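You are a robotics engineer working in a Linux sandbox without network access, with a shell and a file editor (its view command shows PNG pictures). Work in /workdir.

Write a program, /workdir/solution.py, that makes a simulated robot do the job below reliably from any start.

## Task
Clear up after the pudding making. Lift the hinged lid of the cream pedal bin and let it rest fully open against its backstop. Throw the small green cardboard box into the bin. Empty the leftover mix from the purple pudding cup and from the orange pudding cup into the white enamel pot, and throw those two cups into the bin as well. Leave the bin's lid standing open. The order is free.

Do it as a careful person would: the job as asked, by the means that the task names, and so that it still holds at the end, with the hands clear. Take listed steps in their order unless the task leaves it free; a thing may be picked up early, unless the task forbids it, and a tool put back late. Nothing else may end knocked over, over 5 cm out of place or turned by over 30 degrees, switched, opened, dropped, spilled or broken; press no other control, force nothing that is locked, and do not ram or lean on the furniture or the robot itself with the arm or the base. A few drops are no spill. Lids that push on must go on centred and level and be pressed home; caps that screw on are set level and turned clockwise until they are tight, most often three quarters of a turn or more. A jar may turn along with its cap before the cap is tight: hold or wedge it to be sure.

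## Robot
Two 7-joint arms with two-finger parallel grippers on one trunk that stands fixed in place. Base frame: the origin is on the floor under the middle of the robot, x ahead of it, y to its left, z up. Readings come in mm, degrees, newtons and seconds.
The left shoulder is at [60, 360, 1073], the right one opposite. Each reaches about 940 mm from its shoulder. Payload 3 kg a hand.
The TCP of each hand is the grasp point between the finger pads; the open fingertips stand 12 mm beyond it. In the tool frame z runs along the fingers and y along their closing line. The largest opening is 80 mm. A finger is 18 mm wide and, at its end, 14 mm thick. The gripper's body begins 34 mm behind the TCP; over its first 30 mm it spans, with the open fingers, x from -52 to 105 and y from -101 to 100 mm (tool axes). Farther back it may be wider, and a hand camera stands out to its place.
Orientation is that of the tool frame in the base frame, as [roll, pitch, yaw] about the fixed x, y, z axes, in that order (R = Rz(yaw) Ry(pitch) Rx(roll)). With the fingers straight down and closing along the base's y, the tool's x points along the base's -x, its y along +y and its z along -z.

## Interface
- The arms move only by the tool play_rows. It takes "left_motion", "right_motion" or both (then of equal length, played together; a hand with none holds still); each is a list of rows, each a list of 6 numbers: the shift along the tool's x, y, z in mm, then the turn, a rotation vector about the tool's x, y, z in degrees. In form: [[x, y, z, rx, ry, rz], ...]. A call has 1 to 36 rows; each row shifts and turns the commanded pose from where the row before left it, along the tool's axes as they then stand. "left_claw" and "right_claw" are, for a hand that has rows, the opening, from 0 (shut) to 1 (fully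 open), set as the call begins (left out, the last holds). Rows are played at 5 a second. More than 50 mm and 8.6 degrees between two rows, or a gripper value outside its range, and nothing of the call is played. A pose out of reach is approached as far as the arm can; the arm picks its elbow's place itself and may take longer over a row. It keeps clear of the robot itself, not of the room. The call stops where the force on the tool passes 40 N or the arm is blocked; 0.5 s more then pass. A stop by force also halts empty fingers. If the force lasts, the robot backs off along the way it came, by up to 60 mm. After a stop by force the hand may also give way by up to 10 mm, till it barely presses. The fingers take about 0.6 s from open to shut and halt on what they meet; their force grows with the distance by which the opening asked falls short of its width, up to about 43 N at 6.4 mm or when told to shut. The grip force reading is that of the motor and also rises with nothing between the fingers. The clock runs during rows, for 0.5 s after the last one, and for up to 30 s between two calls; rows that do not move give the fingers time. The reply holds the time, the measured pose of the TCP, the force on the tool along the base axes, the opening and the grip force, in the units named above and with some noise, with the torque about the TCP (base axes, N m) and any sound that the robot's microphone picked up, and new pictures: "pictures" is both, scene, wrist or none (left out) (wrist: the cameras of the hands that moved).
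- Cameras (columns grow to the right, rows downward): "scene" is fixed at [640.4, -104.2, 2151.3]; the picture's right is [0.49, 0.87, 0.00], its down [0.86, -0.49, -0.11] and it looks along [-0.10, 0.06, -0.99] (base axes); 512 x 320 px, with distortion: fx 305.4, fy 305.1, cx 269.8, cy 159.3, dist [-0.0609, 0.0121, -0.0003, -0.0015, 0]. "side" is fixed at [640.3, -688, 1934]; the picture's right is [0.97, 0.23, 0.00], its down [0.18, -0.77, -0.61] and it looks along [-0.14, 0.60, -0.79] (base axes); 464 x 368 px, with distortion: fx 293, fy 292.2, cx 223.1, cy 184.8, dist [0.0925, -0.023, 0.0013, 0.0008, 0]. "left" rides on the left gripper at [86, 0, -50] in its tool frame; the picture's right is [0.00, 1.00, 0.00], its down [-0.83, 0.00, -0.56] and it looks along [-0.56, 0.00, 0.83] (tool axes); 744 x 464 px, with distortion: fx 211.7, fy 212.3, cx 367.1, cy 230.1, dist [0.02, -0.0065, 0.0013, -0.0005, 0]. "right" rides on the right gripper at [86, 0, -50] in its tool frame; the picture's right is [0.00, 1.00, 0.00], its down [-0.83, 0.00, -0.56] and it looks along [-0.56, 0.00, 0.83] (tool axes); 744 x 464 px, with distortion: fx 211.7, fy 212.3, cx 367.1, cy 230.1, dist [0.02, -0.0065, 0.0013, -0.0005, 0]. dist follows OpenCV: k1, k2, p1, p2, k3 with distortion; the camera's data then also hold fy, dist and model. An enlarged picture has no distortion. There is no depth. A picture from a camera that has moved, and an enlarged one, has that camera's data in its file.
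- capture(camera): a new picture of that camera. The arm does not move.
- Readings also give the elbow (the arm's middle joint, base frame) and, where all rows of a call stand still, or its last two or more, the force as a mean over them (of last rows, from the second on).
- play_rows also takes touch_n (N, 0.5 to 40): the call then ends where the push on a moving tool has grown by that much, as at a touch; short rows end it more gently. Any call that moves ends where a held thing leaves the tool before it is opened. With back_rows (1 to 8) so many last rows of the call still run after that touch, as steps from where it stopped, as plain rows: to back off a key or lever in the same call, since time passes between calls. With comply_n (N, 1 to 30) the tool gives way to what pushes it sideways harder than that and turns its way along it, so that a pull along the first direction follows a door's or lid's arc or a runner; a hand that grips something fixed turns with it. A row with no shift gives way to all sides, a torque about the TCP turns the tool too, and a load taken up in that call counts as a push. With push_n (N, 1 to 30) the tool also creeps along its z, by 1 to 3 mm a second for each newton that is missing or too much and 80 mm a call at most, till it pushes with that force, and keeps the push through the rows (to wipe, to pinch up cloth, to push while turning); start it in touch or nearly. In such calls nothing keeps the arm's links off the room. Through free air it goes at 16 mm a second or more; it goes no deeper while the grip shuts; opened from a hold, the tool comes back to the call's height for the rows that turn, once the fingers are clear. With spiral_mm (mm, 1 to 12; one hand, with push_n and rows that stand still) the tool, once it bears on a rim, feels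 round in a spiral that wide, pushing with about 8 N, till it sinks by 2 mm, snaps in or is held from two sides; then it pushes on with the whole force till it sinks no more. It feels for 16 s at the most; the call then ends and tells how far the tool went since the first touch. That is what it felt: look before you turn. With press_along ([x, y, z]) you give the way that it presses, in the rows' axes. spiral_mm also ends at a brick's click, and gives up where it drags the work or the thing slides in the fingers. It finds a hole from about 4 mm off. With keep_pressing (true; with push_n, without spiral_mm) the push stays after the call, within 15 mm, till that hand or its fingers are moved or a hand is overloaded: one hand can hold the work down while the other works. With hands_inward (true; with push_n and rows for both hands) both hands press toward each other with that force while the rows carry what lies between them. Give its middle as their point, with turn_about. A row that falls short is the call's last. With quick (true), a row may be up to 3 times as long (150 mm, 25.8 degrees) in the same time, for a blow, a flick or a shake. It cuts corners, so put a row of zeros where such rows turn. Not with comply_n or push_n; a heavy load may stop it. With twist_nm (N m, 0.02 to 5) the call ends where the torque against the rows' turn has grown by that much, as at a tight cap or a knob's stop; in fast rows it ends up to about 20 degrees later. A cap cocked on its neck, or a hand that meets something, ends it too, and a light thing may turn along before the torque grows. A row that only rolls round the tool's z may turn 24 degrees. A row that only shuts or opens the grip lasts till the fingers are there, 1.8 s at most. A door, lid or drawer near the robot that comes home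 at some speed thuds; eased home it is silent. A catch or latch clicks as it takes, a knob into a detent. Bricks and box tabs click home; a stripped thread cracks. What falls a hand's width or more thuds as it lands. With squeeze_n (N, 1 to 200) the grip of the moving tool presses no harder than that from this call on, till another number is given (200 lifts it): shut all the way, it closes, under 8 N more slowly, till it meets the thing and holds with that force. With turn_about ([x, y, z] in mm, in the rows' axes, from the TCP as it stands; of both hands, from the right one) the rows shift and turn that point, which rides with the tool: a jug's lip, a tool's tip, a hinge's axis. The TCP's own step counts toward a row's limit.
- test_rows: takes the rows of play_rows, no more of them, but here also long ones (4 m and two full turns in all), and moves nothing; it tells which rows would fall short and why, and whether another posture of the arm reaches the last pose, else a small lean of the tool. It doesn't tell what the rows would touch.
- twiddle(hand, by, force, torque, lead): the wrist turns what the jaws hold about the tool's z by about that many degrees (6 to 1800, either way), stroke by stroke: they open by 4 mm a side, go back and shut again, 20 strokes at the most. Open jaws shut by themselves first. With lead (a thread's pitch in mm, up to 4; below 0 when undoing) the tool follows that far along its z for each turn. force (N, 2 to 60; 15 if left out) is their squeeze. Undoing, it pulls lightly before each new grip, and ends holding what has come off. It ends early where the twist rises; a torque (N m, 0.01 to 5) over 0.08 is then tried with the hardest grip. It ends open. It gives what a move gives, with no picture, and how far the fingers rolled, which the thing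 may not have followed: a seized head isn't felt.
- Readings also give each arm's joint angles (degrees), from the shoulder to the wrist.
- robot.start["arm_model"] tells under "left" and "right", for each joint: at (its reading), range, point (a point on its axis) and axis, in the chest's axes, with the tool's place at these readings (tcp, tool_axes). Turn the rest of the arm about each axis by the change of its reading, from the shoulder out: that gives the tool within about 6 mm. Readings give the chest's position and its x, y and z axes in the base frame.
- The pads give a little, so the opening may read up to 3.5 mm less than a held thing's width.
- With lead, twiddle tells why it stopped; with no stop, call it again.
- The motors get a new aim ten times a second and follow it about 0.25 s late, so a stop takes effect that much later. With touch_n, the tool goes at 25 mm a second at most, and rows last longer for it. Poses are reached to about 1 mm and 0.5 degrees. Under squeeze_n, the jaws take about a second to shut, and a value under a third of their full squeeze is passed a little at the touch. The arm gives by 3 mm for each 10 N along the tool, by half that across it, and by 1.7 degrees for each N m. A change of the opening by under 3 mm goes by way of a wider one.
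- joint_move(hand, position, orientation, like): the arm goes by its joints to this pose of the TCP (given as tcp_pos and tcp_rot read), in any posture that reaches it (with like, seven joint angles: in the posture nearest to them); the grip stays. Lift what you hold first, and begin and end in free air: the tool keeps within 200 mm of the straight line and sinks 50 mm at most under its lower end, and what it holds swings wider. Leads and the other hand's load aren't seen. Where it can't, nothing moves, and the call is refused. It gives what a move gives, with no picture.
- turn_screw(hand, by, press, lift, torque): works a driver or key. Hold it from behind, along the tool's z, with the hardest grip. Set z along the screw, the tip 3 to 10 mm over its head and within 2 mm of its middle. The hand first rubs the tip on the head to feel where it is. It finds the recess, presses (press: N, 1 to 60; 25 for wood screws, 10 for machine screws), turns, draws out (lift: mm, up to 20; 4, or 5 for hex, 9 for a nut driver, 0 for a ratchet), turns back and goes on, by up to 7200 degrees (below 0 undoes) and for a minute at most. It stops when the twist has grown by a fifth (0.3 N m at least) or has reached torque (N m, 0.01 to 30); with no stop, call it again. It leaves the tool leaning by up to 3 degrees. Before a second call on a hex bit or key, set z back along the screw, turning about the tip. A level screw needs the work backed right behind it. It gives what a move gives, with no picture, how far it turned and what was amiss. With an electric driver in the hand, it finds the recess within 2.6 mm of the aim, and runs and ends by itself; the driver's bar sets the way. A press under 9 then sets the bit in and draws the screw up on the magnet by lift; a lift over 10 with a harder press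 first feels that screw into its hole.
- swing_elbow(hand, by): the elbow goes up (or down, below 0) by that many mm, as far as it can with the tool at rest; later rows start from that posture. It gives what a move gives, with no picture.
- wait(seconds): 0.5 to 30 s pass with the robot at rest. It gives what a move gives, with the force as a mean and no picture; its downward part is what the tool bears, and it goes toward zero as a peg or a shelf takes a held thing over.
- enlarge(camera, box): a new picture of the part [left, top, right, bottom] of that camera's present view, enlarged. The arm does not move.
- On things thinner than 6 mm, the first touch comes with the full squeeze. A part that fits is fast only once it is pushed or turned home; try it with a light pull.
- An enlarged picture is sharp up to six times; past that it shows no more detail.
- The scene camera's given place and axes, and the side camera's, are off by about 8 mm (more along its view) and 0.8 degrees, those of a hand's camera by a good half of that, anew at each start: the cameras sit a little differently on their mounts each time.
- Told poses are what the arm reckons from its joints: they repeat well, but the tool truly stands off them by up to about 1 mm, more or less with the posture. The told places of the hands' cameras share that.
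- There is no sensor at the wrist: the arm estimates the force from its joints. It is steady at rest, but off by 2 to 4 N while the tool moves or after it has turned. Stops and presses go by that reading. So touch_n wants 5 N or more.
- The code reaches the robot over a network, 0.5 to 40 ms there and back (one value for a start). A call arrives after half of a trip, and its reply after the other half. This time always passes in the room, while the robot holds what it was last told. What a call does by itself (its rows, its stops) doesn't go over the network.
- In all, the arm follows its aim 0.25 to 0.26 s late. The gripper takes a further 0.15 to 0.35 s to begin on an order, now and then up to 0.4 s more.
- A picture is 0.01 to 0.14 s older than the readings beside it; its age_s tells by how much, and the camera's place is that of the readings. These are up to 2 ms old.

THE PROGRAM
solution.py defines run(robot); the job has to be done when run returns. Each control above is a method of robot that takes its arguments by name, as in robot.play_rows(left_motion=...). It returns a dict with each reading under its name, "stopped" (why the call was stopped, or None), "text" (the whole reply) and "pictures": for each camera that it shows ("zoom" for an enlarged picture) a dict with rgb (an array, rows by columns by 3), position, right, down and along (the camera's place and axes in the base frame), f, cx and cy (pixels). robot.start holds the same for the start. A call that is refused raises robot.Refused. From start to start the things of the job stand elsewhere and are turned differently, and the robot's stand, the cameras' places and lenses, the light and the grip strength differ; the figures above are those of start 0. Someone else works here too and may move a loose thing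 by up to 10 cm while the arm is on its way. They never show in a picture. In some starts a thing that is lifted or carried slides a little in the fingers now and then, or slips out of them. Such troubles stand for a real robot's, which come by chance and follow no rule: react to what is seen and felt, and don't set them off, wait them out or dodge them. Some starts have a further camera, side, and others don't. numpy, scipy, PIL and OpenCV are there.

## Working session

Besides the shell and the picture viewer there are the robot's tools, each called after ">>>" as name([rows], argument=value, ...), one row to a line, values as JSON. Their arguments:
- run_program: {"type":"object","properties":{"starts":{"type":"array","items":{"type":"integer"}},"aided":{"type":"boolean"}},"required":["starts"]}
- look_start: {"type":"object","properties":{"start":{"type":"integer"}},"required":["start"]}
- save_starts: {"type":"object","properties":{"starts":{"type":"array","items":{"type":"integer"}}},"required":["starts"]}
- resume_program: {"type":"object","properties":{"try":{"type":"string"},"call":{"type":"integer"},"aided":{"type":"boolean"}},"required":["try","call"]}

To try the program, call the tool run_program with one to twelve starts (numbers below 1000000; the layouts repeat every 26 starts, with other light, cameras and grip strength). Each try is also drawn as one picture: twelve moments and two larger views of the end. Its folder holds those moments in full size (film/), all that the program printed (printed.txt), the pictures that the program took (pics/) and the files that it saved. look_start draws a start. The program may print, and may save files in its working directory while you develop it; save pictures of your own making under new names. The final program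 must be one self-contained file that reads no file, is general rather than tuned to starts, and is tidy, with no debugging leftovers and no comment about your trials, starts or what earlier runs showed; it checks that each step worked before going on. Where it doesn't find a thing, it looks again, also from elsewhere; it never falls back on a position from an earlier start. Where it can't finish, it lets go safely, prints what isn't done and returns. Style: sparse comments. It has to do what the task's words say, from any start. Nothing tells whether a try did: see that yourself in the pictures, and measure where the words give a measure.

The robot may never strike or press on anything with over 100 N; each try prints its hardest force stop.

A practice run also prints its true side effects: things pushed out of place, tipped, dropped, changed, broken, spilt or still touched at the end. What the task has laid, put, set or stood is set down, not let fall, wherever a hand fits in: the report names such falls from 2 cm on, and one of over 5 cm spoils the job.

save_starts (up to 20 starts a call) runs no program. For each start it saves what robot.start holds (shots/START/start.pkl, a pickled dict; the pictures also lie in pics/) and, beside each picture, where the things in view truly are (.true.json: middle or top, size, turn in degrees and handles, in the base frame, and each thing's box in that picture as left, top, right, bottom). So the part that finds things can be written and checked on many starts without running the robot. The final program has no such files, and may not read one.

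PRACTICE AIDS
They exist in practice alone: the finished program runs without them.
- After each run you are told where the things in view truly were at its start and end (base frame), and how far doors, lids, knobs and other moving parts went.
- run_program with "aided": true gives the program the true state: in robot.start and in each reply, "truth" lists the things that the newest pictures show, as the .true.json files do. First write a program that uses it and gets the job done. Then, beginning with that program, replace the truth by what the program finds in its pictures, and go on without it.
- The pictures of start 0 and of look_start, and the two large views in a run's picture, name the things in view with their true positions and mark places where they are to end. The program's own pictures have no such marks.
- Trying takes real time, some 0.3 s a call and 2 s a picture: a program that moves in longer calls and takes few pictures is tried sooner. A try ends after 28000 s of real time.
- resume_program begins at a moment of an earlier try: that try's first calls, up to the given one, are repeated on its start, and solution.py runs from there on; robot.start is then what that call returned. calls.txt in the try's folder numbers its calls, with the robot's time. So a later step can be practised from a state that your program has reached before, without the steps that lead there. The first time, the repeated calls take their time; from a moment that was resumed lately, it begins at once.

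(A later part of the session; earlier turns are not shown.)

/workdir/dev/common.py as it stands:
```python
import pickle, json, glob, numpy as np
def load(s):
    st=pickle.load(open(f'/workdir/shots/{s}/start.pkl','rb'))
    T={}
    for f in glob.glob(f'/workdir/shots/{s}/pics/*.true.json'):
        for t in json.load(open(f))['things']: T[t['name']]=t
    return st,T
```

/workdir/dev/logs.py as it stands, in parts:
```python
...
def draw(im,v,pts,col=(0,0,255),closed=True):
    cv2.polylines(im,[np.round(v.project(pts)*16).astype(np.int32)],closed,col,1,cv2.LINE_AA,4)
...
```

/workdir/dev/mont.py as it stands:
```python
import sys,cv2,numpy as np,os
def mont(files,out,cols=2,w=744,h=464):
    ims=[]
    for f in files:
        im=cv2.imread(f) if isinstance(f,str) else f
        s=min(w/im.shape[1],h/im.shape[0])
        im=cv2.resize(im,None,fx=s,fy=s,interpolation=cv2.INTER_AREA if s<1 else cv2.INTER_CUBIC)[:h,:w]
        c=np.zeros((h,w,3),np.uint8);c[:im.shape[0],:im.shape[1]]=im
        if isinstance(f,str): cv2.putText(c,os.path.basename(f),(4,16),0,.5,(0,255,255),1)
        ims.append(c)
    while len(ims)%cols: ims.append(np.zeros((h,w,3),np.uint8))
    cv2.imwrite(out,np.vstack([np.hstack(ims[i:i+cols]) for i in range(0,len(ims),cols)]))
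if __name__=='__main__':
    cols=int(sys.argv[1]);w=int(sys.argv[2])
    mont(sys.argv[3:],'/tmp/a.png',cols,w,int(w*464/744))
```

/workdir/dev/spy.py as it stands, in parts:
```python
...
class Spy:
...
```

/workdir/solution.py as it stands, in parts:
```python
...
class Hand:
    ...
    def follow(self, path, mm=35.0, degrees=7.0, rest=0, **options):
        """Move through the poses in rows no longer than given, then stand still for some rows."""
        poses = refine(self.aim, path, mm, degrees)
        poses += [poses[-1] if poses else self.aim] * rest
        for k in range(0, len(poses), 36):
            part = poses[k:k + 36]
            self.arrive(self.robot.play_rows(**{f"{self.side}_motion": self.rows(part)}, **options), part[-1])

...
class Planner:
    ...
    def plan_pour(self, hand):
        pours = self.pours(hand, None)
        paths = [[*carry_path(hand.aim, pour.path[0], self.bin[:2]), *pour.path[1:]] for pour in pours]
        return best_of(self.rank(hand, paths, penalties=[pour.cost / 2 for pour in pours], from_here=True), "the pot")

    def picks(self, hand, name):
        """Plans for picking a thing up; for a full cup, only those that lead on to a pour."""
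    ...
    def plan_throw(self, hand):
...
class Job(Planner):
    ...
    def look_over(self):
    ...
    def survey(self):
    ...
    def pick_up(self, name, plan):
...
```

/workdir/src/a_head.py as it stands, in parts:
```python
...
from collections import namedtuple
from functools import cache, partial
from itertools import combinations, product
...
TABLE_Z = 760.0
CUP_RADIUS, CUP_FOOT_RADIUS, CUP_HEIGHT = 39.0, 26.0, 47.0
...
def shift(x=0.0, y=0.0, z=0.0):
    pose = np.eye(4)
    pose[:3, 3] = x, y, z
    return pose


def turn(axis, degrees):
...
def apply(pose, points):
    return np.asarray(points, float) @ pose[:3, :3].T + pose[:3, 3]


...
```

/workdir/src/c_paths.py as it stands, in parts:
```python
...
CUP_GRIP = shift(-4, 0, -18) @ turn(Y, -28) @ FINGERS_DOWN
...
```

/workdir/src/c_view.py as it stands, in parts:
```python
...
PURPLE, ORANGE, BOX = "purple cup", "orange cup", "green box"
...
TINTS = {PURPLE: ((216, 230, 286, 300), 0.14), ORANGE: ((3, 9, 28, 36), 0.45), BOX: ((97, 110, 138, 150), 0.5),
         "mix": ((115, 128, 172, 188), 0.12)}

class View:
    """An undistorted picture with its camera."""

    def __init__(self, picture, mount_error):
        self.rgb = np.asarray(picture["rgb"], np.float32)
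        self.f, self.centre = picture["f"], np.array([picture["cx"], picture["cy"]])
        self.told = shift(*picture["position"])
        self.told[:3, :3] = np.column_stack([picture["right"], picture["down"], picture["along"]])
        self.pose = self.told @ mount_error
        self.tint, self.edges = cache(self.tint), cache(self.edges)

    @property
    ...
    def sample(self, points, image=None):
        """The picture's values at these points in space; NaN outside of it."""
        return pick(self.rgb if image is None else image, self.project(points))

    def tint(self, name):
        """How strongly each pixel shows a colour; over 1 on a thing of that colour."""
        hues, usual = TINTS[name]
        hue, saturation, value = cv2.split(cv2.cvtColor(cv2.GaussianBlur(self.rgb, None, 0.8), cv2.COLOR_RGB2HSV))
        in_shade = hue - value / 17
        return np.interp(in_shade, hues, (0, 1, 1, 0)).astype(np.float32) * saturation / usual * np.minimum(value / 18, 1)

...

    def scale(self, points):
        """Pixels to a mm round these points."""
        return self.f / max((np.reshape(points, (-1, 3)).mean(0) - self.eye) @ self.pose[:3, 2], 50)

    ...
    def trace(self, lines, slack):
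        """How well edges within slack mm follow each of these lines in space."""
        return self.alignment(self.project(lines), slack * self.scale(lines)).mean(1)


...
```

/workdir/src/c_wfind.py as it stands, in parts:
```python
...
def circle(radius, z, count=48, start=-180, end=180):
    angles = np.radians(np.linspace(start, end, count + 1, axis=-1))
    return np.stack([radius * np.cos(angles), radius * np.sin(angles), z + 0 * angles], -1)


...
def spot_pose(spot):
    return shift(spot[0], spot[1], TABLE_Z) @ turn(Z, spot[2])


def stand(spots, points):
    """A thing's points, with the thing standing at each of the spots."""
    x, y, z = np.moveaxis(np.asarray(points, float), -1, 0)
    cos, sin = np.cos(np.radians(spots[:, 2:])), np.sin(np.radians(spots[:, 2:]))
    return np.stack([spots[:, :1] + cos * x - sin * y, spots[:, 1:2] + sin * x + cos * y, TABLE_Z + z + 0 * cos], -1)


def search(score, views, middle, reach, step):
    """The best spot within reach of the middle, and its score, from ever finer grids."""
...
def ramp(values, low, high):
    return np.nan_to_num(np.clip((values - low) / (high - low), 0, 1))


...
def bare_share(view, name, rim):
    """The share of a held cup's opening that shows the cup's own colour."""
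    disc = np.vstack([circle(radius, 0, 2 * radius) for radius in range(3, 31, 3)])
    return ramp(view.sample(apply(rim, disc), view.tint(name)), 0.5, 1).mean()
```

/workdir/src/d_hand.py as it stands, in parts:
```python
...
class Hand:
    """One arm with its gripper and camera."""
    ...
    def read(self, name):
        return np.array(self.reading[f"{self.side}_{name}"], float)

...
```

```bash
cd /workdir; for d in runs/011_* runs/012_*; do echo == $d; grep . $d/printed.txt | grep -E "locate|pot \[" | grep -v over | awk '{$1="";print}' | sed 's/locate//; s/ cup//; s/green//' | sort | tr -s ' ' | tr '\n' ';' | cut -c1-420; echo; done; cat dev/logs.py; ls shots/9/pics; python -c "
import json; d=json.load(open('shots/9/pics/000_scene.true.json')); print([ (t['name'], t.get('middle') or t.get('top')) for t in (d if isinstance(d,list) else d['things'])])" | cut -c1-1200
```

```text
== runs/011_start1000
 box [ 557.5 -11. -121.5] 0.65 0.73; orange [ 382.5 -151.5 0. ] 0.94 0.95; orange [ 382.5 -152. 0. ] 0.94 0.95; orange [ 382.5 -152. 0. ] 0.94 0.95; purple [ 548.5 -331. 0. ] 0.93 0.94; purple [ 549. -331. 0.] 0.93 0.93; pot [ 816.2 -260.6 0. ] 0.86; pot [ 816.2 -260.6 0. ] 0.87; pot [ 816.9 -259.4 0. ] 0.86; pot [ 816.9 -260.6 0. ] 0.88;

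== runs/011_start1001
 box [ 559.5 -145. 73.5] 0.67 0.72; orange [505.5 -55.5 0. ] 0.84 0.93; orange [505.5 -56. 0. ] 0.75 0.94; purple [ 521. -381.5 0. ] 0.93 0.94; purple [ 521. -382. 0.] 0.93 0.93; purple [ 521. -382. 0.] 0.93 0.94; pot [ 737.5 -149.4 0. ] 0.81; pot [ 738.1 -149.4 0. ] 0.81; pot [ 738.1 -149.4 0. ] 0.83; pot [ 738.8 -150.6 0. ] 0.83;

== runs/011_start1002
 box [ 570.5 -113. 165. ] 0.74 0.74; orange [ 333.5 -189. 0. ] 0.92 0.94; orange [ 333.5 -189. 0. ] 0.92 0.94; orange [ 333.5 -189. 0. ] 0.92 0.94; purple [ 478.5 -240.5 0. ] 0.93 0.94; purple [ 478.5 -240.5 0. ] 0.94 0.94; pot [ 766.9 -214.4 0. ] 0.85; pot [ 767.5 -215. 0. ] 0.86; pot [ 768.1 -215. 0. ] 0.86; pot [ 768.8 -215. 0. ] 0.86;

== runs/011_start1003
 box [ 548.5 -89.5 -226.5] 0.85 0.91; orange [ 351. -319.5 0. ] 0.89 0.94; orange [ 351. -319.5 0. ] 0.89 0.94; orange [ 351. -319.5 0. ] 0.89 0.94; purple [ 491. -283. 0.] 0.94 0.95; purple [ 491.5 -283. 0. ] 0.94 0.94; pot [ 801.9 -216.2 0. ] 0.81; pot [ 802.5 -215.6 0. ] 0.79; pot [ 803.1 -214.4 0. ] 0.77; pot [ 803.1 -215.6 0. ] 0.79;

== runs/012_start123457
 box [595.5 -43.5 -90. ] 0.54 0.68; orange [424.5 -2.5 0. ] 0.89 0.93; orange [424.5 -2.5 0. ] 0.89 0.93; orange [424.5 -2.5 0. ] 0.89 0.94; purple [ 447.5 -206.5 0. ] 0.91 0.92; purple [ 448. -206.5 0. ] 0.91 0.92; pot [ 806.2 -162.5 0. ] 0.84; pot [ 806.2 -162.5 0. ] 0.85; pot [ 806.2 -163.1 0. ] 0.85; pot [ 806.2 -163.1 0. ] 0.86;

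== runs/012_start35
 box [598.5 -45. -90. ] 0.71 0.74; orange [427.5 -4. 0. ] 0.94 0.94; orange [427.5 -4.5 0. ] 0.94 0.94; orange [427.5 -5. 0. ] 0.93 0.94; purple [ 450. -208.5 0. ] 0.92 0.93; purple [ 450.5 -208.5 0. ] 0.92 0.93; pot [ 808.1 -163.8 0. ] 0.80; pot [ 808.1 -165. 0. ] 0.82; pot [ 808.8 -163.8 0. ] 0.82; pot [ 808.8 -164.4 0. ] 0.82;

== runs/012_start43
 box [ 554. -175. -72.] 0.85 0.91; orange [377. -63.5 0. ] 0.93 0.94; orange [377. -63.5 0. ] 0.94 0.93; orange [377. -63.5 0. ] 0.94 0.94; purple [ 496.5 -492.5 0. ] 0.76 0.81; purple [ 496.5 -493. 0. ] 0.76 0.82; pot [ 808.1 -273.1 0. ] 0.82; pot [ 808.8 -272.5 0. ] 0.81; pot [ 808.8 -273.1 0. ] 0.83; pot [ 809.4 -273.1 0. ] 0.83;

== runs/012_start45
 box [ 609. -106.5 24. ] 0.65 0.66; orange [ 370.5 -170.5 0. ] 0.89 0.93; orange [ 370.5 -171. 0. ] 0.89 0.93; orange [ 371. -171. 0.] 0.89 0.94; purple [ 495. -244. 0.] 0.91 0.92; purple [ 495. -244. 0.] 0.91 0.92; pot [ 788.1 -148.1 0. ] 0.76; pot [ 789.4 -147.5 0. ] 0.76; pot [ 790. -145.6 0. ] 0.76; pot [ 790. -148.1 0. ] 0.75;

== runs/012_start47
 box [ 611.5 -169.5 -84. ] 0.79 0.89; orange [ 454.5 -115. 0. ] 0.92 0.94; orange [ 454.5 -115. 0. ] 0.92 0.95; orange [ 455. -115. 0.] 0.92 0.94; purple [ 517.5 -276.5 0. ] 0.93 0.94; purple [ 517.5 -276.5 0. ] 0.94 0.94; pot [ 778.8 -199.4 0. ] 0.82; pot [ 779.4 -199.4 0. ] 0.81; pot [ 780. -199.4 0. ] 0.81; pot [ 780. -200. 0.] 0.81;

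== runs/012_start48
 box [557.5 -23.5 18. ] 0.58 0.72; orange [377. 53. 0.] 0.83 0.92; orange [378. 53. 0.] 0.83 0.92; purple [ 513. -324.5 0. ] 0.92 0.94; purple [ 513.5 -324.5 0. ] 0.92 0.93; purple [ 513.5 -324.5 0. ] 0.92 0.94; pot [ 788.8 -100. 0. ] 0.70; pot [ 788.8 -100.6 0. ] 0.71; pot [788.8 -99.4 0. ] 0.68; pot [790. -99.4 0. ] 0.71;

== runs/012_start50
 box [557.5 17.5 -88.5] 0.69 0.74; orange [394.5 -30. 0. ] 0.91 0.95; orange [394.5 -30.5 0. ] 0.92 0.95; purple [ 375.5 -320. 0. ] 0.94 0.95; purple [ 375.5 -320.5 0. ] 0.94 0.95; purple [ 375.5 -320.5 0. ] 0.94 0.95; pot [ 759.4 -137.5 0. ] 0.81; pot [ 760. -136.9 0. ] 0.81; pot [ 760. -137.5 0. ] 0.83; pot [ 760.6 -136.9 0. ] 0.82;

== runs/012_start500003
 box [ 605. -275. -30.] 0.66 0.71; orange [ 507.5 -111.5 0. ] 0.92 0.95; orange [ 507.5 -111.5 0. ] 0.92 0.95; orange [ 507.5 -111.5 0. ] 0.92 0.95; purple [ 494.5 -264. 0. ] 0.92 0.93; purple [ 495. -264. 0.] 0.91 0.93; pot [ 831.9 -152.5 0. ] 0.85; pot [ 832.5 -151.2 0. ] 0.85; pot [ 832.5 -152.5 0. ] 0.85; pot [ 833.1 -151.9 0. ] 0.83;

== runs/012_start51
 box [ 638.5 -101.5 -192. ] 0.73 0.74; orange [540.5 -63. 0. ] 0.91 0.93; orange [540.5 -63. 0. ] 0.92 0.93; orange [540.5 -63. 0. ] 0.92 0.93; purple [ 484. -342. 0.] 0.92 0.94; purple [ 484.5 -342.5 0. ] 0.92 0.92; pot [ 788.8 -128.1 0. ] 0.79; pot [ 789.4 -128.1 0. ] 0.79; pot [ 790.6 -128.8 0. ] 0.77; pot [ 790.6 -128.8 0. ] 0.82;

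== runs/012_start52
 box [636.5 -63.5 -64.5] 0.79 0.91; orange [ 469.5 -225.5 0. ] 0.68 0.74; orange [ 469.5 -225.5 0. ] 0.69 0.75; orange [ 470. -225.5 0. ] 0.71 0.75; purple [ 494. -435. 0.] 0.71 0.76; purple [ 494. -435. 0.] 0.71 0.76; pot [ 803.8 -256.2 0. ] 0.83; pot [ 804.4 -256.2 0. ] 0.83; pot [ 804.4 -256.9 0. ] 0.82; pot [ 804.4 -256.9 0. ] 0.84;

== runs/012_start777777
 box [ 558.5 -144.5 73.5] 0.67 0.73; orange [504. -56. 0.] 0.90 0.94; orange [504.5 -56. 0. ] 0.80 0.95; purple [ 520. -382. 0.] 0.92 0.92; purple [ 520. -382. 0.] 0.92 0.92; pot [ 735.6 -149.4 0. ] 0.78; pot [ 735.6 -150. 0. ] 0.81; pot [ 736.2 -150.6 0. ] 0.81;

== runs/012_start91234
 box [637. -63. -63.] 0.86 0.91; orange [ 470.5 -225. 0. ] 0.93 0.95; orange [ 470.5 -225. 0. ] 0.93 0.95; orange [ 471. -225. 0.] 0.93 0.95; purple [ 495. -434.5 0. ] 0.76 0.89; purple [ 495. -435. 0.] 0.72 0.85; pot [ 804.4 -256.2 0. ] 0.84; pot [ 804.4 -256.2 0. ] 0.84; pot [ 804.4 -256.2 0. ] 0.84; pot [ 804.4 -256.2 0. ] 0.84;

import pickle,glob,numpy as np,cv2
from mont import mont
def runs(pat='0[01][09]_start*'):
    return sorted(d for d in glob.glob('/workdir/runs/'+pat) if glob.glob(d+'/log.pkl'))
def log(d): return pickle.load(open(d+'/log.pkl','rb'))
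def bgr(e,label=None):
    im=np.ascontiguousarray(np.asarray(e['pic']['rgb'])[...,::-1]).astype(np.uint8)
    cv2.putText(im,label or e['tag']+' '+e['cam'],(4,24),0,.9,(0,255,255),2)
    return im
def draw(im,v,pts,col=(0,0,255),closed=True):
    cv2.polylines(im,[np.round(v.project(pts)*16).astype(np.int32)],closed,col,1,cv2.LINE_AA,4)
def dots(im,v,pts,col=(0,0,255)):
    for p in v.project(np.reshape(pts,(-1,3))):
        if abs(p).max()<5000: cv2.circle(im,tuple(int(k) for k in np.round(p*16)),16,col,-1,cv2.LINE_AA,4)
def mount(d): return pickle.load(open(d+'/mount.pkl','rb'))
000_left.json
000_left.png
000_left.true.json
000_right.json
000_right.png
000_right.true.json
000_scene.json
000_scene.png
000_scene.true.json
000_side.json
000_side.png
000_side.true.json
[('pedal bin lid', None), ('empty agar box', None), ('pedal bin', None), ('purple pudding cup', None), ('enamel pot', None), ('orange pudding cup', None)]
```

```bash
cd /workdir; cat dev/lib.py; cat > dev/l2.py <<'E'
import pickle,glob,numpy as np,cv2,os
from mont import mont
from logs import draw,dots
def runs(pat='01[12]_start*'):
    return sorted(d for d in glob.glob('/workdir/runs/'+pat) if os.path.exists(d+'/log2.pkl'))
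def log(d): return pickle.load(open(d+'/log2.pkl','rb'))
def pic(d,e):
    p=dict(e['pic']); p['rgb']=cv2.imread(f"{d}/pics/{e['n']:03d}_zoom.png")[...,::-1]; return p
def bgr(v,label=''):
    im=np.ascontiguousarray(v.rgb[...,::-1]).astype(np.uint8)
    cv2.putText(im,label,(4,24),0,.9,(0,255,255),2); return im
E
cat dev/mont.py; cd dev; python -c "
from l2 import *
L,M=log('/workdir/runs/012_start52')
for e in L: print(e['n'],e['tag'],e['thing'],pic('/workdir/runs/012_start52',e)['rgb'].shape)
"
```

```text
import glob
for _f in sorted(glob.glob('/workdir/src/[a-y]_*.py')): exec(compile(open(_f).read(),_f,'exec'))
from common import load
def truth_scene(T):
    B=shift(*T['pedal bin']['centre'][:2],TABLE_Z)@turn(Z,bearing(np.array(T['pedal bin lid']['handles'][0])-T['pedal bin lid']['pivot']))
    return B,np.array(T['enamel pot']['centre'][:2]),{k:np.array(T[k+' pudding cup']['centre'][:2]) for k in('purple','orange')}
def tbin(T): 
    l=T['pedal bin lid'];d=np.array(l['handles'][0])-l['pivot']
    return shift(*T['pedal bin']['centre'][:2],760)@turn(Z,bearing(d))
def tpot(T): return shift(*T['enamel pot']['centre'][:2],760)@turn(Z,T['enamel pot']['yaw']+180)@shift(-24)
import sys,cv2,numpy as np,os
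def mont(files,out,cols=2,w=744,h=464):
    ims=[]
    for f in files:
        im=cv2.imread(f) if isinstance(f,str) else f
        s=min(w/im.shape[1],h/im.shape[0])
        im=cv2.resize(im,None,fx=s,fy=s,interpolation=cv2.INTER_AREA if s<1 else cv2.INTER_CUBIC)[:h,:w]
        c=np.zeros((h,w,3),np.uint8);c[:im.shape[0],:im.shape[1]]=im
        if isinstance(f,str): cv2.putText(c,os.path.basename(f),(4,16),0,.5,(0,255,255),1)
        ims.append(c)
    while len(ims)%cols: ims.append(np.zeros((h,w,3),np.uint8))
    cv2.imwrite(out,np.vstack([np.hstack(ims[i:i+cols]) for i in range(0,len(ims),cols)]))
if __name__=='__main__':
    cols=int(sys.argv[1]);w=int(sys.argv[2])
    mont(sys.argv[3:],'/tmp/a.png',cols,w,int(w*464/744))
1 look_over/look_wide  (462, 744, 3)
4 look_over/tour/look_wide  (462, 744, 3)[ WARN:0@0.033] global loadsave.cpp:275 findDecoder imread_('/workdir/runs/012_start52/pics/007_zoom.png'): can't open/read file: check file path/integrity
Traceback (most recent call last):
  File "<string>", line 4, in <module>
    for e in L: print(e['n'],e['tag'],e['thing'],pic('/workdir/runs/012_start52',e)['rgb'].shape)
                                                 ~~~^^^^^^^^^^^^^^^^^^^^^^^^^^^^^^^
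  File "/workdir/dev/l2.py", line 8, in pic
    p=dict(e['pic']); p['rgb']=cv2.imread(f"{d}/pics/{e['n']:03d}_zoom.png")[...,::-1]; return p
                               ~~~~~~~~~~~~~~~~~~~~~~~~~~~~~~~~~~~~~~~~~~~~~^^^^^^^^^^
TypeError: 'NoneType' object is not subscriptable
```

```bash
cd /workdir; ls runs/012_start52/pics | tr '\n' ' ' | cut -c1-900; echo; cd dev; python -c "
from l2 import *
L,M=log('/workdir/runs/012_start52')
print([e['n'] for e in L])
"; head -12 /workdir/runs/012_start52/calls.txt; du -sh /workdir/runs; df -h /workdir | tail -1
```

```text
000_left.json 000_left.png 000_right.json 000_right.png 000_scene.json 000_scene.png 000_side.json 000_side.png 001_zoom.json 001_zoom.png 004_zoom.json 004_zoom.png 008_zoom.json 008_zoom.png 011_zoom.json 011_zoom.png 014_zoom.json 014_zoom.png 017_zoom.json 017_zoom.png 021_zoom.json 021_zoom.png 024_zoom.json 024_zoom.png 028_zoom.json 028_zoom.png 033_zoom.json 033_zoom.png 040_zoom.json 040_zoom.png 048_zoom.json 048_zoom.png 049_zoom.json 049_zoom.png 050_zoom.json 050_zoom.png 051_zoom.json 051_zoom.png 054_zoom.json 054_zoom.png 056_zoom.json 056_zoom.png 058_zoom.json 058_zoom.png 067_zoom.json 067_zoom.png 071_zoom.json 071_zoom.png 078_zoom.json 078_zoom.png 079_zoom.json 079_zoom.png 080_zoom.json 080_zoom.png 083_zoom.json 083_zoom.png 085_zoom.json 085_zoom.png 087_zoom.json 087_zoom.png 093_zoom.json 093_zoom.png 096_zoom.json 096_zoom.png 098_zoom.json 098_zoom.png 104_z

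[1, 4, 7, 10, 12, 15, 18, 21, 24, 28, 33, 39, 40, 41, 42, 44, 46, 48, 54, 58, 63, 64, 65, 67, 69, 71, 76, 78, 80, 84, 86, 90, 95, 96, 98, 100, 102, 107, 109, 111, 115, 117, 121]
1 0.1 s enlarge
2 2.7 s joint_move
3 3.4 s play_rows
4 3.4 s enlarge
5 5.9 s joint_move
6 6.6 s play_rows
7 6.6 s enlarge
8 8.4 s joint_move
9 9.1 s play_rows
10 9.1 s enlarge
11 11.6 s joint_move
12 11.6 s enlarge
1.5G	/workdir/runs
/dev/vda        252G  3.0G   79G   4% /
```

```bash
cd /workdir/dev; python - <<'E'
import re
s=open('l2.py').read()
s=s.replace("def log(d): return pickle.load(open(d+'/log2.pkl','rb'))","""def log(d):
    L,M=pickle.load(open(d+'/log2.pkl','rb')); F=sorted(glob.glob(d+'/pics/*_zoom.png'),key=lambda f:int(os.path.basename(f).split('_')[0]))
    assert len(F)==len(L),(d,len(F),len(L))
    for e,f in zip(L,F): e['file']=f
    return L,M""").replace('''f"{d}/pics/{e['n']:03d}_zoom.png"''',"e['file']").replace('def pic(d,e)','def pic(e)')
open('l2.py','w').write(s)
E
cat > t1.py <<'E'
from lib import *
from l2 import *
ims=[]
for d in ['/workdir/runs/012_start52','/workdir/runs/012_start91234']:
    L,M=log(d)
    if d.endswith('52'): print([(e['tag'],e['thing']) for e in L][8:32])
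    for e in [e for e in L if 'locate' in e['tag']][1:3]:
        v=View(pic(e),M[e['cam']]); ims.append(bgr(v,d[-6:]))
        ims.append(cv2.cvtColor(np.clip(v.tint(e['thing'])*100,0,255).astype(np.uint8),cv2.COLOR_GRAY2BGR))
mont(ims,'/tmp/a.png',4,420,262)
E
python t1.py
```

```text
[('open_lid/look', ''), ('open_lid/look_round', ''), ('open_lid/look', ''), ('survey/look_wide', ''), ('survey/locate/look', 'green box'), ('survey/locate/look', 'purple cup'), ('survey/locate/look', 'orange cup'), ('pick_up/check_place/look', 'green box'), ('pick_up/check_place/look', 'green box'), ('pick_up/check_place/look', 'green box'), ('throw/look_round', 'green box'), ('throw/look', 'green box'), ('survey/look_wide', ''), ('survey/locate/look', 'purple cup'), ('survey/locate/look', 'orange cup'), ('pick_up/check_place/look', 'purple cup'), ('pick_up/check_place/look', 'purple cup'), ('pick_up/check_place/look', 'purple cup'), ('empty/bare/look', 'purple cup'), ('empty/look_round', 'purple cup'), ('empty/look_round', 'purple cup'), ('empty/bare/look', 'purple cup'), ('throw/look_round', 'purple cup'), ('throw/look', 'purple cup')]
```

View /tmp/a.png

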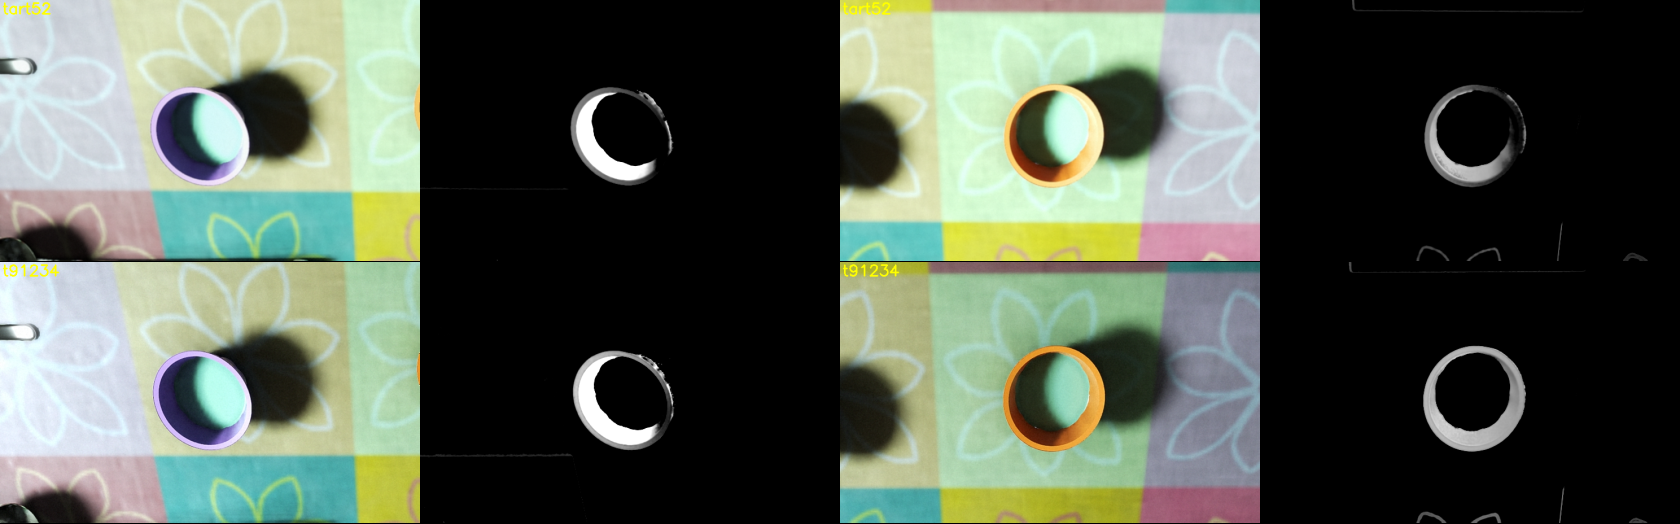

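```bash
cd /workdir/dev; cat > t2.py <<'E'
from lib import *
from l2 import *
import time,resource
np.set_printoptions(precision=1,suppress=True)
def meas(e):
    s=e['cam'];P=shift(*e['read'][s+'_tcp_pos']);P[:3,:3]=Rotation.from_euler('xyz',e['read'][s+'_tcp_rot'],degrees=True).as_matrix();return P
def find_held_rim(view,name,rim):
    plane = rim @ turn(X, 90) @ shift(z=-TABLE_Z)
    flange=[apply(turn(X,-90),circle(r,0,40)) for r in (CUP_RADIUS,CUP_RADIUS-2,CUP_RADIUS-4)]
    def score(view,slides,slack):
        outer,top,inner=(apply(plane,stand(slides,line)) for line in flange)
        return (view.trace(outer,slack)+view.trace(inner,slack))/2*ramp(view.sample(top,view.tint(name)),0.15,0.8).mean(1)
    slide,s=search(score,[view],(0,0,0),(12,12,24),(3,3,6))
    return plane@spot_pose(slide)@turn(X,-90),slide,s
ims=[]
for d in runs():
    L,M=log(d); out=[]
    for e in [e for e in L if 'bare' in e['tag']]:
        v=View(pic(e),M[e['cam']]); rim=meas(e)@np.linalg.inv(CUP_GRIP)
        t=time.time();R,sl,s=find_held_rim(v,e['thing'],rim)
        out.append(f"{sl} {s:.2f} g{e['read']['right_finger_gap']} b{bare_share(v,e['thing'],R):.2f}")
        im=bgr(v,d[-6:]);draw(im,v,apply(rim,circle(39,0)),(255,0,0));draw(im,v,apply(R,circle(39,0)));draw(im,v,apply(R,circle(35,0)))
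        if d[-2:] in('52','03'): ims.append(im)
    print(d[-6:],*out,sep=' | ')
print(time.time()-t,resource.getrusage(0).ru_maxrss/1e3)
mont(ims,'/tmp/a.png',4,480,300)
E
python t2.py
```

```text
Traceback (most recent call last):
  File "/workdir/dev/t2.py", line 19, in <module>
    v=View(pic(e),M[e['cam']]); rim=meas(e)@np.linalg.inv(CUP_GRIP)
                                    ~~~~^^^
  File "/workdir/dev/t2.py", line 6, in meas
    s=e['cam'];P=shift(*e['read'][s+'_tcp_pos']);P[:3,:3]=Rotation.from_euler('xyz',e['read'][s+'_tcp_rot'],degrees=True).as_matrix();return P
                        ~~~~~~~~~^^^^^^^^^^^^^^
KeyError: 'right_tcp_pos'
```

View /tmp/a.png

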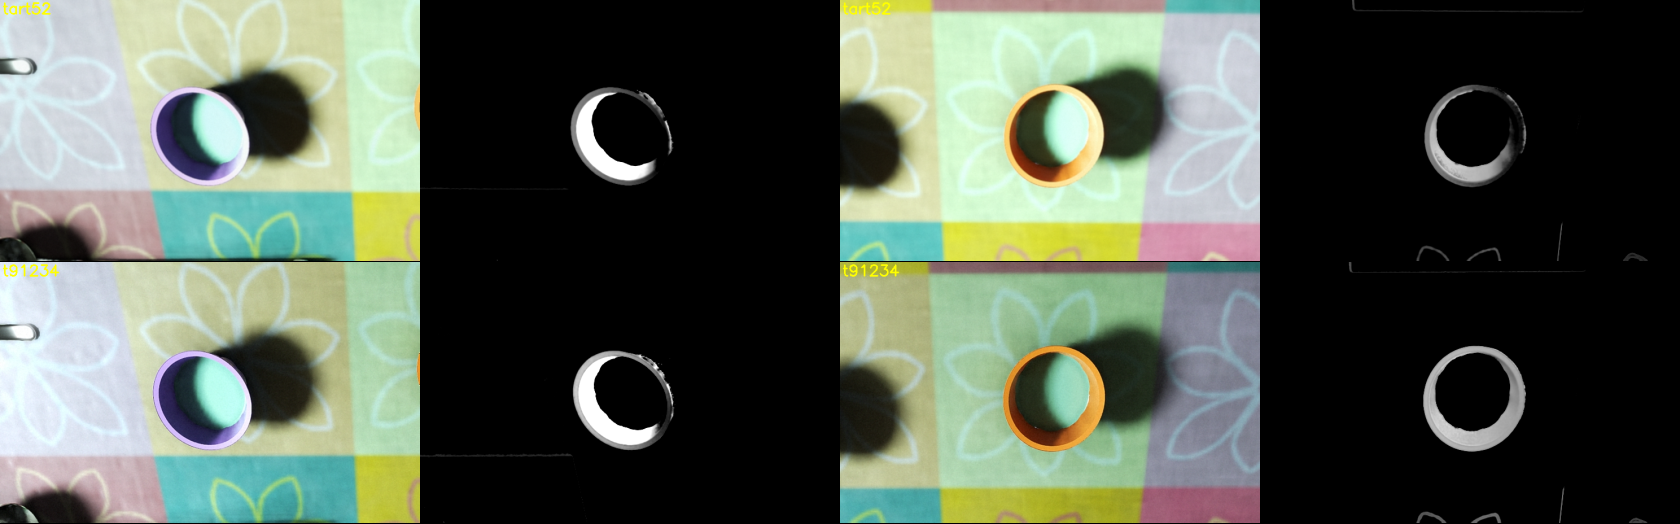

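```bash
cd /workdir/dev; python - <<'E'
s=open('t2.py').read()
a=s.index('def meas');b=s.index('def find_held')
s=s[:a]+"""S0=pickle.load(open('/workdir/shots/0/start.pkl','rb'))
class RB: start=S0
CAM={k:Hand(RB,k).camera for k in('left','right')}
def meas(v): return v.told@np.linalg.inv(CAM['right'])
"""+s[b:]
s=s.replace('meas(e)','meas(v)').replace(" g{e['read']['right_finger_gap']}","")
open('t2.py','w').write(s)
E
python t2.py
```

```text
rt1000 | [ 0. -6.  0.] 0.66 b0.59 | [ 0.8 -6.8 -1.5] 0.61 b0.91 | [ 0.  -6.8 -3. ] 0.60 b0.56 | [ 0.  -6.8 -3. ] 0.60 b0.99
rt1001 | [ 0.  -6.8  4.5] 0.58 b0.43 | [ 0.  -7.5  3. ] 0.50 b0.79 | [ 0. -6.  6.] 0.57 b0.44 | [-0.8 -6.8  6. ] 0.50 b0.70
rt1002 | [ 0.  -7.5 -1.5] 0.61 b0.49 | [ 0.  -7.5 -1.5] 0.55 b0.87 | [ 0.  -8.2  3. ] 0.63 b0.48 | [-0.8 -7.5 -1.5] 0.54 b0.98
rt1003 | [ 1.5 -8.2 -6. ] 0.67 b0.48 | [ 1.5 -7.5 -6. ] 0.65 b0.88 | [ 0.8 -8.2 -7.5] 0.67 b0.50 | [ 1.5 -5.2 -4.5] 0.65 b1.00
123457 | [ -2.2 -10.5  -6. ] 0.57 b0.51 | [ -3.  -10.5  -7.5] 0.62 b0.87 | [  0.  -11.2 -10.5] 0.64 b0.49 | [  0. -12. -12.] 0.60 b0.77
tart35 | [ 1.5 -6.  -4.5] 0.69 b0.53 | [ 0.8 -6.  -3. ] 0.68 b0.89 | [-0.8 -6.8 -3. ] 0.72 b0.54 | [-2.2 -5.2 -3. ] 0.55 b0.81
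tart45 | [-0.8 -7.5 -3. ] 0.54 b0.53 | [-0.8 -7.5 -3. ] 0.48 b0.82 | [-0.8 -7.5 -3. ] 0.55 b0.53 | [-0.8 -6.8 -1.5] 0.53 b0.98
tart47 | [ 0.8 -5.2 -1.5] 0.64 b0.57 | [ 0.  -6.  -1.5] 0.62 b0.96 | [-1.5 -6.  -1.5] 0.61 b0.57 | [-2.2 -6.8 -3. ] 0.58 b0.93
500003 | [ 1.5 -6.8 -1.5] 0.59 b0.49 | [ 3.  -4.5  4.5] 0.56 b0.91 | [ 0. -9.  3.] 0.58 b0.44 | [ 0. -6. -3.] 0.43 b0.73
tart51 | [-0.8 -6.  -1.5] 0.50 b0.51 | [-0.8 -5.2  0. ] 0.56 b0.77 | [ 2.2 -5.2 -3. ] 0.61 b0.48 | [ 3.  -4.5 -3. ] 0.57 b0.72
tart52 | [ 0.  -6.8  0. ] 0.57 b0.49 | [ 0.  -7.5  3. ] 0.62 b0.86 | [ 0.8 -6.8  3. ] 0.70 b0.49 | [ 0.8 -6.8  3. ] 0.65 b0.99
t91234 | [ 0.  -6.  -1.5] 0.63 b0.53 | [ 0. -6. -3.] 0.56 b0.91 | [ 0.  -6.   1.5] 0.65 b0.53 | [ 0.  -5.2 -1.5] 0.56 b0.99
0.14882397651672363 553.172
```

View /tmp/a.png

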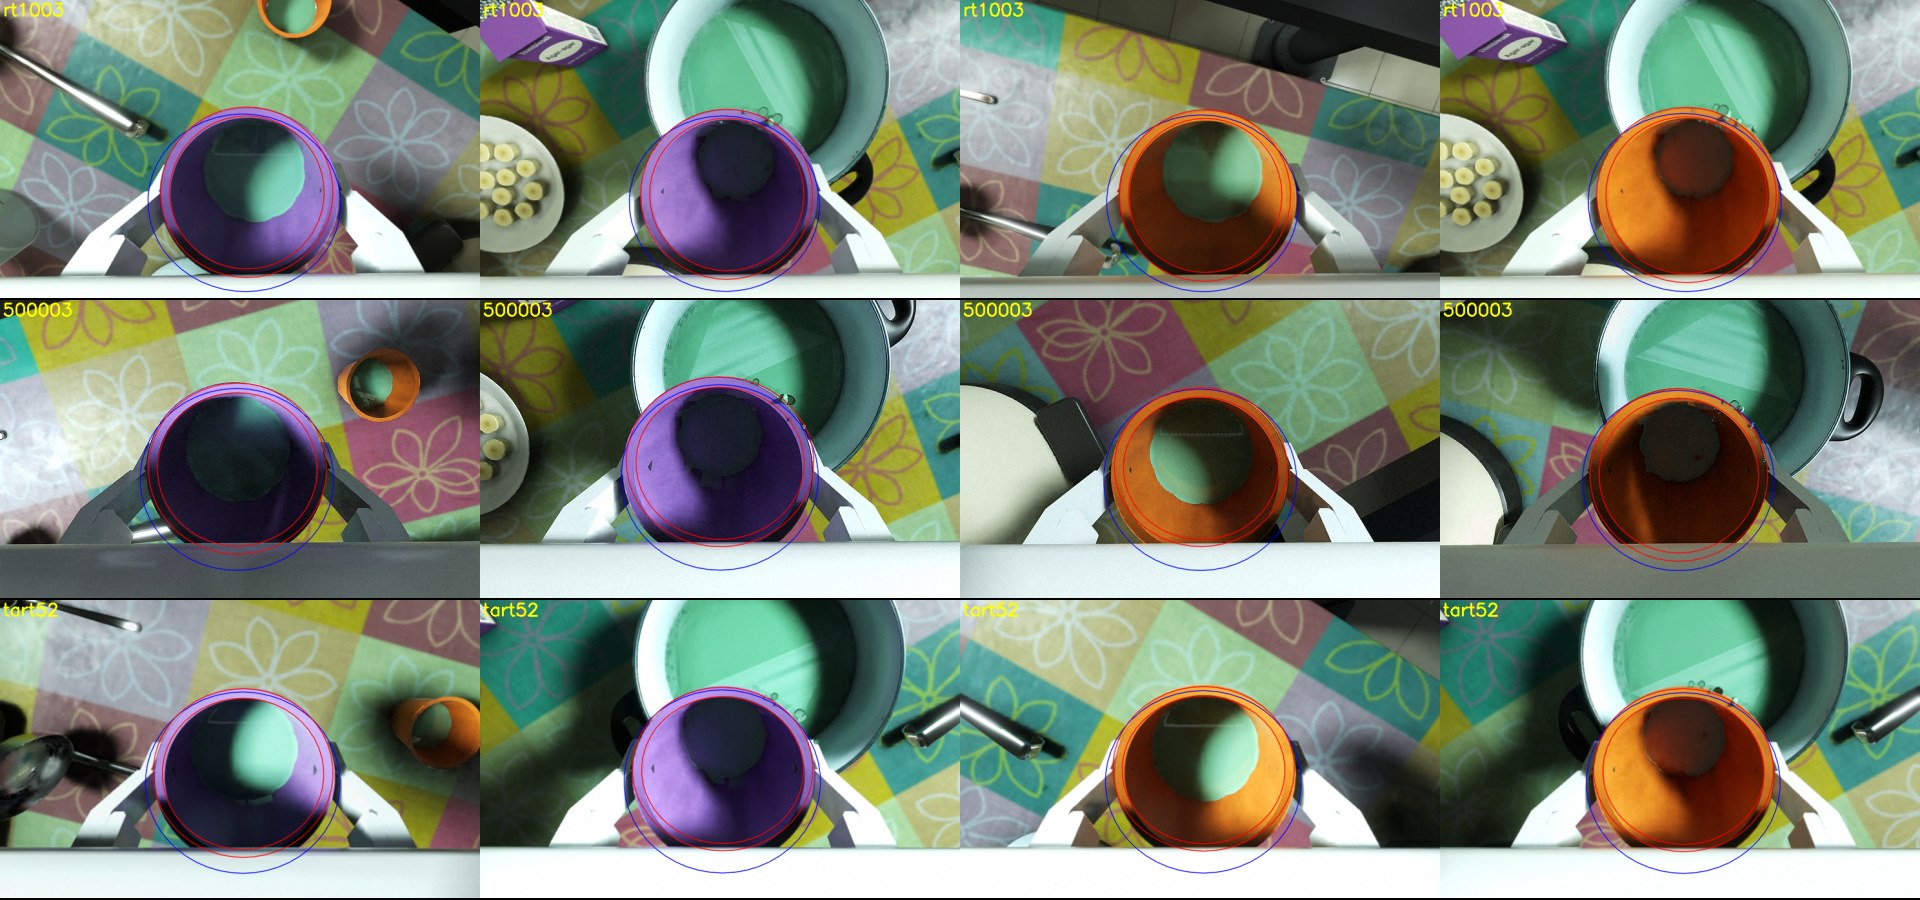

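```bash
cd /workdir; python - <<'E'
s=open('src/c_view.py').read()
s=s.replace("""        self.tint, self.edges = cache(self.tint), cache(self.edges)
""","""        self.tint, self.edges = (lru_cache(3)(partial(make, self.rgb)) for make in (tint_map, edge_map))
""")
a=s.index("    def tint(self, name):");b=s.index("    def scale(self, points):")
s=s[:a]+s[b:]
s=s.replace('''class View:''','''def tint_map(rgb, name):
    """How strongly each pixel shows a colour; over 1 on a thing of that colour."""
    hues, usual = TINTS[name]
    hue, saturation, value = cv2.split(cv2.cvtColor(cv2.GaussianBlur(rgb, None, 0.8), cv2.COLOR_RGB2HSV))
    in_shade = hue - value / 17
    return np.interp(in_shade, hues, (0, 1, 1, 0)).astype(np.float32) * saturation / usual * np.minimum(value / 18, 1)


def edge_map(rgb, spread):
    """The doubled angle of the edge nearest to each pixel, as a vector that fades with the edge."""
    image = cv2.GaussianBlur(np.sqrt(rgb + 8), None, 0.8)
    dx, dy = (cv2.Sobel(image, -1, k, 1 - k, scale=1 / 8) for k in (1, 0))
    tensor = np.stack([(dx * dx - dy * dy).sum(2), (2 * dx * dy).sum(2), (dx * dx + dy * dy).sum(2)], -1)
    tensor = cv2.GaussianBlur(tensor / np.sqrt(tensor[..., 2:] + 0.04), None, spread)
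    return tensor[..., :2] / (tensor[..., 2:] + 0.3 / (spread + 1))


class View:''')
open('src/c_view.py','w').write(s)
s=open('src/a_head.py').read().replace('import cache, partial','import lru_cache, partial');open('src/a_head.py','w').write(s)
E
cat > dev/exp_pour.py <<'E'

import resource
def run(robot):
    R = Spy(robot); J = Job(R)
    def mem(t): print(t, resource.getrusage(0).ru_maxrss // 1000)
    mem('start')
    J.look_over(); mem('look')
    J.survey(); mem('survey')
    h = J.right; name = ORANGE
    plan = J.picks(h, name)[0]; mem('picks')
    J.pick_up(name, plan)
    def look(tag):
        rim = h.aim @ np.linalg.inv(CUP_GRIP); r = h.look(apply(rim, -30 * Z), 45); print(tag, {k: v for k, v in R.T.get('orange pudding cup', {}).items() if k != 'box'})
    path = J.plan_pour(h).path; mem('pour')
    h.follow(path[:8], mm=22, degrees=5); look('full')
    for hold in (0, 0, 20, 30):
        h.follow(path[8:12], mm=15, degrees=5)
        h.follow(path[12:], degrees=2.2, rest=20)
        if hold: R.wait(seconds=hold)
        look('tipped')
        h.follow(path[-2:6:-1]); look('back'); R.wait(seconds=5); look('later')
    J.lid_angle = 94; J.plan_throw(h); mem('throw')
    pickle.dump((R.log, {'left': J.left.mount_error, 'right': J.right.mount_error}), open('log2.pkl', 'wb'))
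E
cp solution.py dev/solution_happy.py; cat src/[a-y]_*.py dev/spy.py dev/exp_pour.py > solution.py
```

```text
(no output)
```

>>> run_program(starts=[1003], aided=true)

```text
start 1003: the program ran to its end; ended at 219 s after 75 calls; force stops 0; side effects: pudding cup2 is still touched; picture: runs/013_start1003/film.png
truly, at the start (base frame, mm): pedal bin lid middle [572.0, 121.0, 1123.0], turned to -0.0 degrees (shut 0.0, open 94.0); empty agar box middle [547.0, -93.0, 797.0], turned 134.0 degrees; pedal bin middle [572.0, 122.0, 932.0], turned -17.0 degrees; purple pudding cup middle [491.0, -286.0, 783.0], turned 17.0 degrees; enamel pot middle [779.0, -222.0, 806.0], turned 6.0 degrees; orange pudding cup middle [351.0, -323.0, 783.0], turned 35.0 degrees
truly, at the end (base frame, mm): pedal bin lid middle [572.0, 121.0, 1123.0], turned to -0.0 degrees (shut 0.0, open 94.0); empty agar box middle [547.0, -93.0, 797.0], turned 134.0 degrees; pedal bin middle [572.0, 122.0, 932.0], turned -17.0 degrees; purple pudding cup middle [491.0, -286.0, 783.0], turned 17.0 degrees; enamel pot middle [779.0, -222.0, 806.0], turned 6.0 degrees; orange pudding cup middle [770.0, -172.0, 917.0], turned -161.0 degrees; agar box flap middle [549.0, -91.0, 835.0], turned to -0.0 degrees (shut 0.0, open 150.0); lid middle [1000.0, -185.0, 846.0], turned -78.0 degrees; agar box flap middle [965.0, -40.0, 835.0], turned to -0.0 degrees (shut 0.0, open 150.0); pandan essence bottle middle [1000.0, -185.0, 805.0], turned -78.0 degrees; box of agar powder middle [968.0, -40.0, 797.0], turned -90.0 degrees; yellow pudding cup middle [972.0, -300.0, 783.0], turned -90.0 degrees; pedal middle [527.0, -21.0, 799.0], turned to -0.0 degrees (shut 0.0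, open 6.0); lid middle [1085.0, -100.0, 824.0], turned -90.0 degrees; banana slice middle [868.0, 124.0, 768.0], turned 96.0 degrees; banana slice middle [835.0, 136.0, 768.0], turned 137.0 degrees
truly, parts that move: pedal bin lid turns from 0 (shut) to 94 (open) degrees: -0 at the start, -0 to -0 on the way, -0 at the end; gas knob turns from 0 (shut) to 170 (open) degrees: 0 at the start, 0 to 0 on the way, 0 at the end; agar box flap turns from 0 (shut) to 150 (open) degrees: -0 at the start, -0 to -0 on the way, -0 at the end; pedal turns from 0 (shut) to 6 (open) degrees: -0 at the start, -0 to -0 on the way, -0 at the end; agar box flap turns from 0 (shut) to 150 (open) degrees: -0 at the start, -0 to -0 on the way, -0 at the end; agar box flap turns from 0 (shut) to 150 (open) degrees: -0 at the start, -0 to -0 on the way, -0 at the end
ew, stand(spots, circle(105, 365, 6, -30, 30))), 1, keepdims=True)
23 pot [ 801.2 -214.4    0. ] 0.80
look 215
28 pot [ 801.9 -215.     0. ] 0.83
28 locate green box [547.5 -89.  133.5] 0.85 0.91
28 locate purple cup [ 491.5 -283.5    0. ] 0.94 0.95
28 locate orange cup [ 351.  -320.5    0. ] 0.89 0.94
survey 215
picks 215
32 check orange cup [2.  0.5 0. ] 0.94
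34 check orange cup [ 0.5 -1.   0. ] 0.93
37 check orange cup [0. 0. 0.] 0.93
42 gap 64.00
pour 215
full {'name': 'orange pudding cup', 'centre': [772.0, -173.0, 913.0], 'size': [78.0, 78.0, 47.0], 'yaw': -159.0, 'tilt': 0, 'foot_top_z': [889.0, 936.0]}
tipped {'name': 'orange pudding cup', 'centre': [801.0, -190.0, 958.0], 'size': [78.0, 78.0, 47.0], 'yaw': -173.0, 'tilt': 107, 'foot_top_z': [905.0, 1012.0]}
back {'name': 'orange pudding cup', 'centre': [772.0, -172.0, 915.0], 'size': [78.0, 78.0, 47.0], 'yaw': -160.0, 'tilt': 1, 'foot_top_z': [890.0, 939.0]}
later {'name': 'orange pudding cup', 'centre': [772.0, -172.0, 915.0], 'size': [78.0, 78.0, 47.0], 'yaw': -160.0, 'tilt': 1, 'foot_top_z': [890.0, 939.0]}
tipped {'name': 'orange pudding cup', 'centre': [800.0, -190.0, 959.0], 'size': [78.0, 78.0, 47.0], 'yaw': -173.0, 'tilt': 107, 'foot_top_z': [905.0, 1012.0]}
back {'name': 'orange pudding cup', 'centre': [772.0, -172.0, 915.0], 'size': [78.0, 78.0, 47.0], 'yaw': -161.0, 'tilt': 1, 'foot_top_z': [891.0, 940.0]}
later {'name': 'orange pudding cup', 'centre': [771.0, -172.0, 915.0], 'size': [78.0, 78.0, 47.0], 'yaw': -161.0, 'tilt': 1, 'foot_top_z': [891.0, 940.0]}
tipped {'name': 'orange pudding cup', 'centre': [800.0, -190.0, 959.0], 'size': [78.0, 78.0, 47.0], 'yaw': -173.0, 'tilt': 106, 'foot_top_z': [906.0, 1013.0]}
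back {'name': 'orange pudding cup', 'centre': [771.0, -172.0, 916.0], 'size': [78.0, 78.0, 47.0], 'yaw': -161.0, 'tilt': 1, 'foot_top_z': [891.0, 940.0]}
later {'name': 'orange pudding cup', 'centre': [771.0, -172.0, 916.0], 'size': [78.0, 78.0, 47.0], 'yaw': -161.0, 'tilt': 1, 'foot_top_z': [891.0, 941.0]}
tipped {'name': 'orange pudding cup', 'centre': [799.0, -189.0, 959.0], 'size': [78.0, 78.0, 47.0], 'yaw': -173.0, 'tilt': 107, 'foot_top_z': [906.0, 1013.0]}
back {'name': 'orange pudding cup', 'centre': [770.0, -173.0, 917.0], 'size': [78.0, 78.0, 47.0], 'yaw': -161.0, 'tilt': 1, 'foot_top_z': [893.0, 941.0]}
later {'name': 'orange pudding cup', 'centre': [770.0, -172.0, 917.0], 'size': [78.0, 78.0, 47.0], 'yaw': -161.0, 'tilt': 1, 'foot_top_z': [892.0, 941.0]}
throw 215
```

```bash
cd /workdir; cp dev/solution_happy.py solution.py; head -1 runs/013_start1003/printed.txt; cd dev; python mont.py 5 380 $(ls ../runs/013_start1003/pics/*_zoom.png | tail -13)
```

```text
start 108
```

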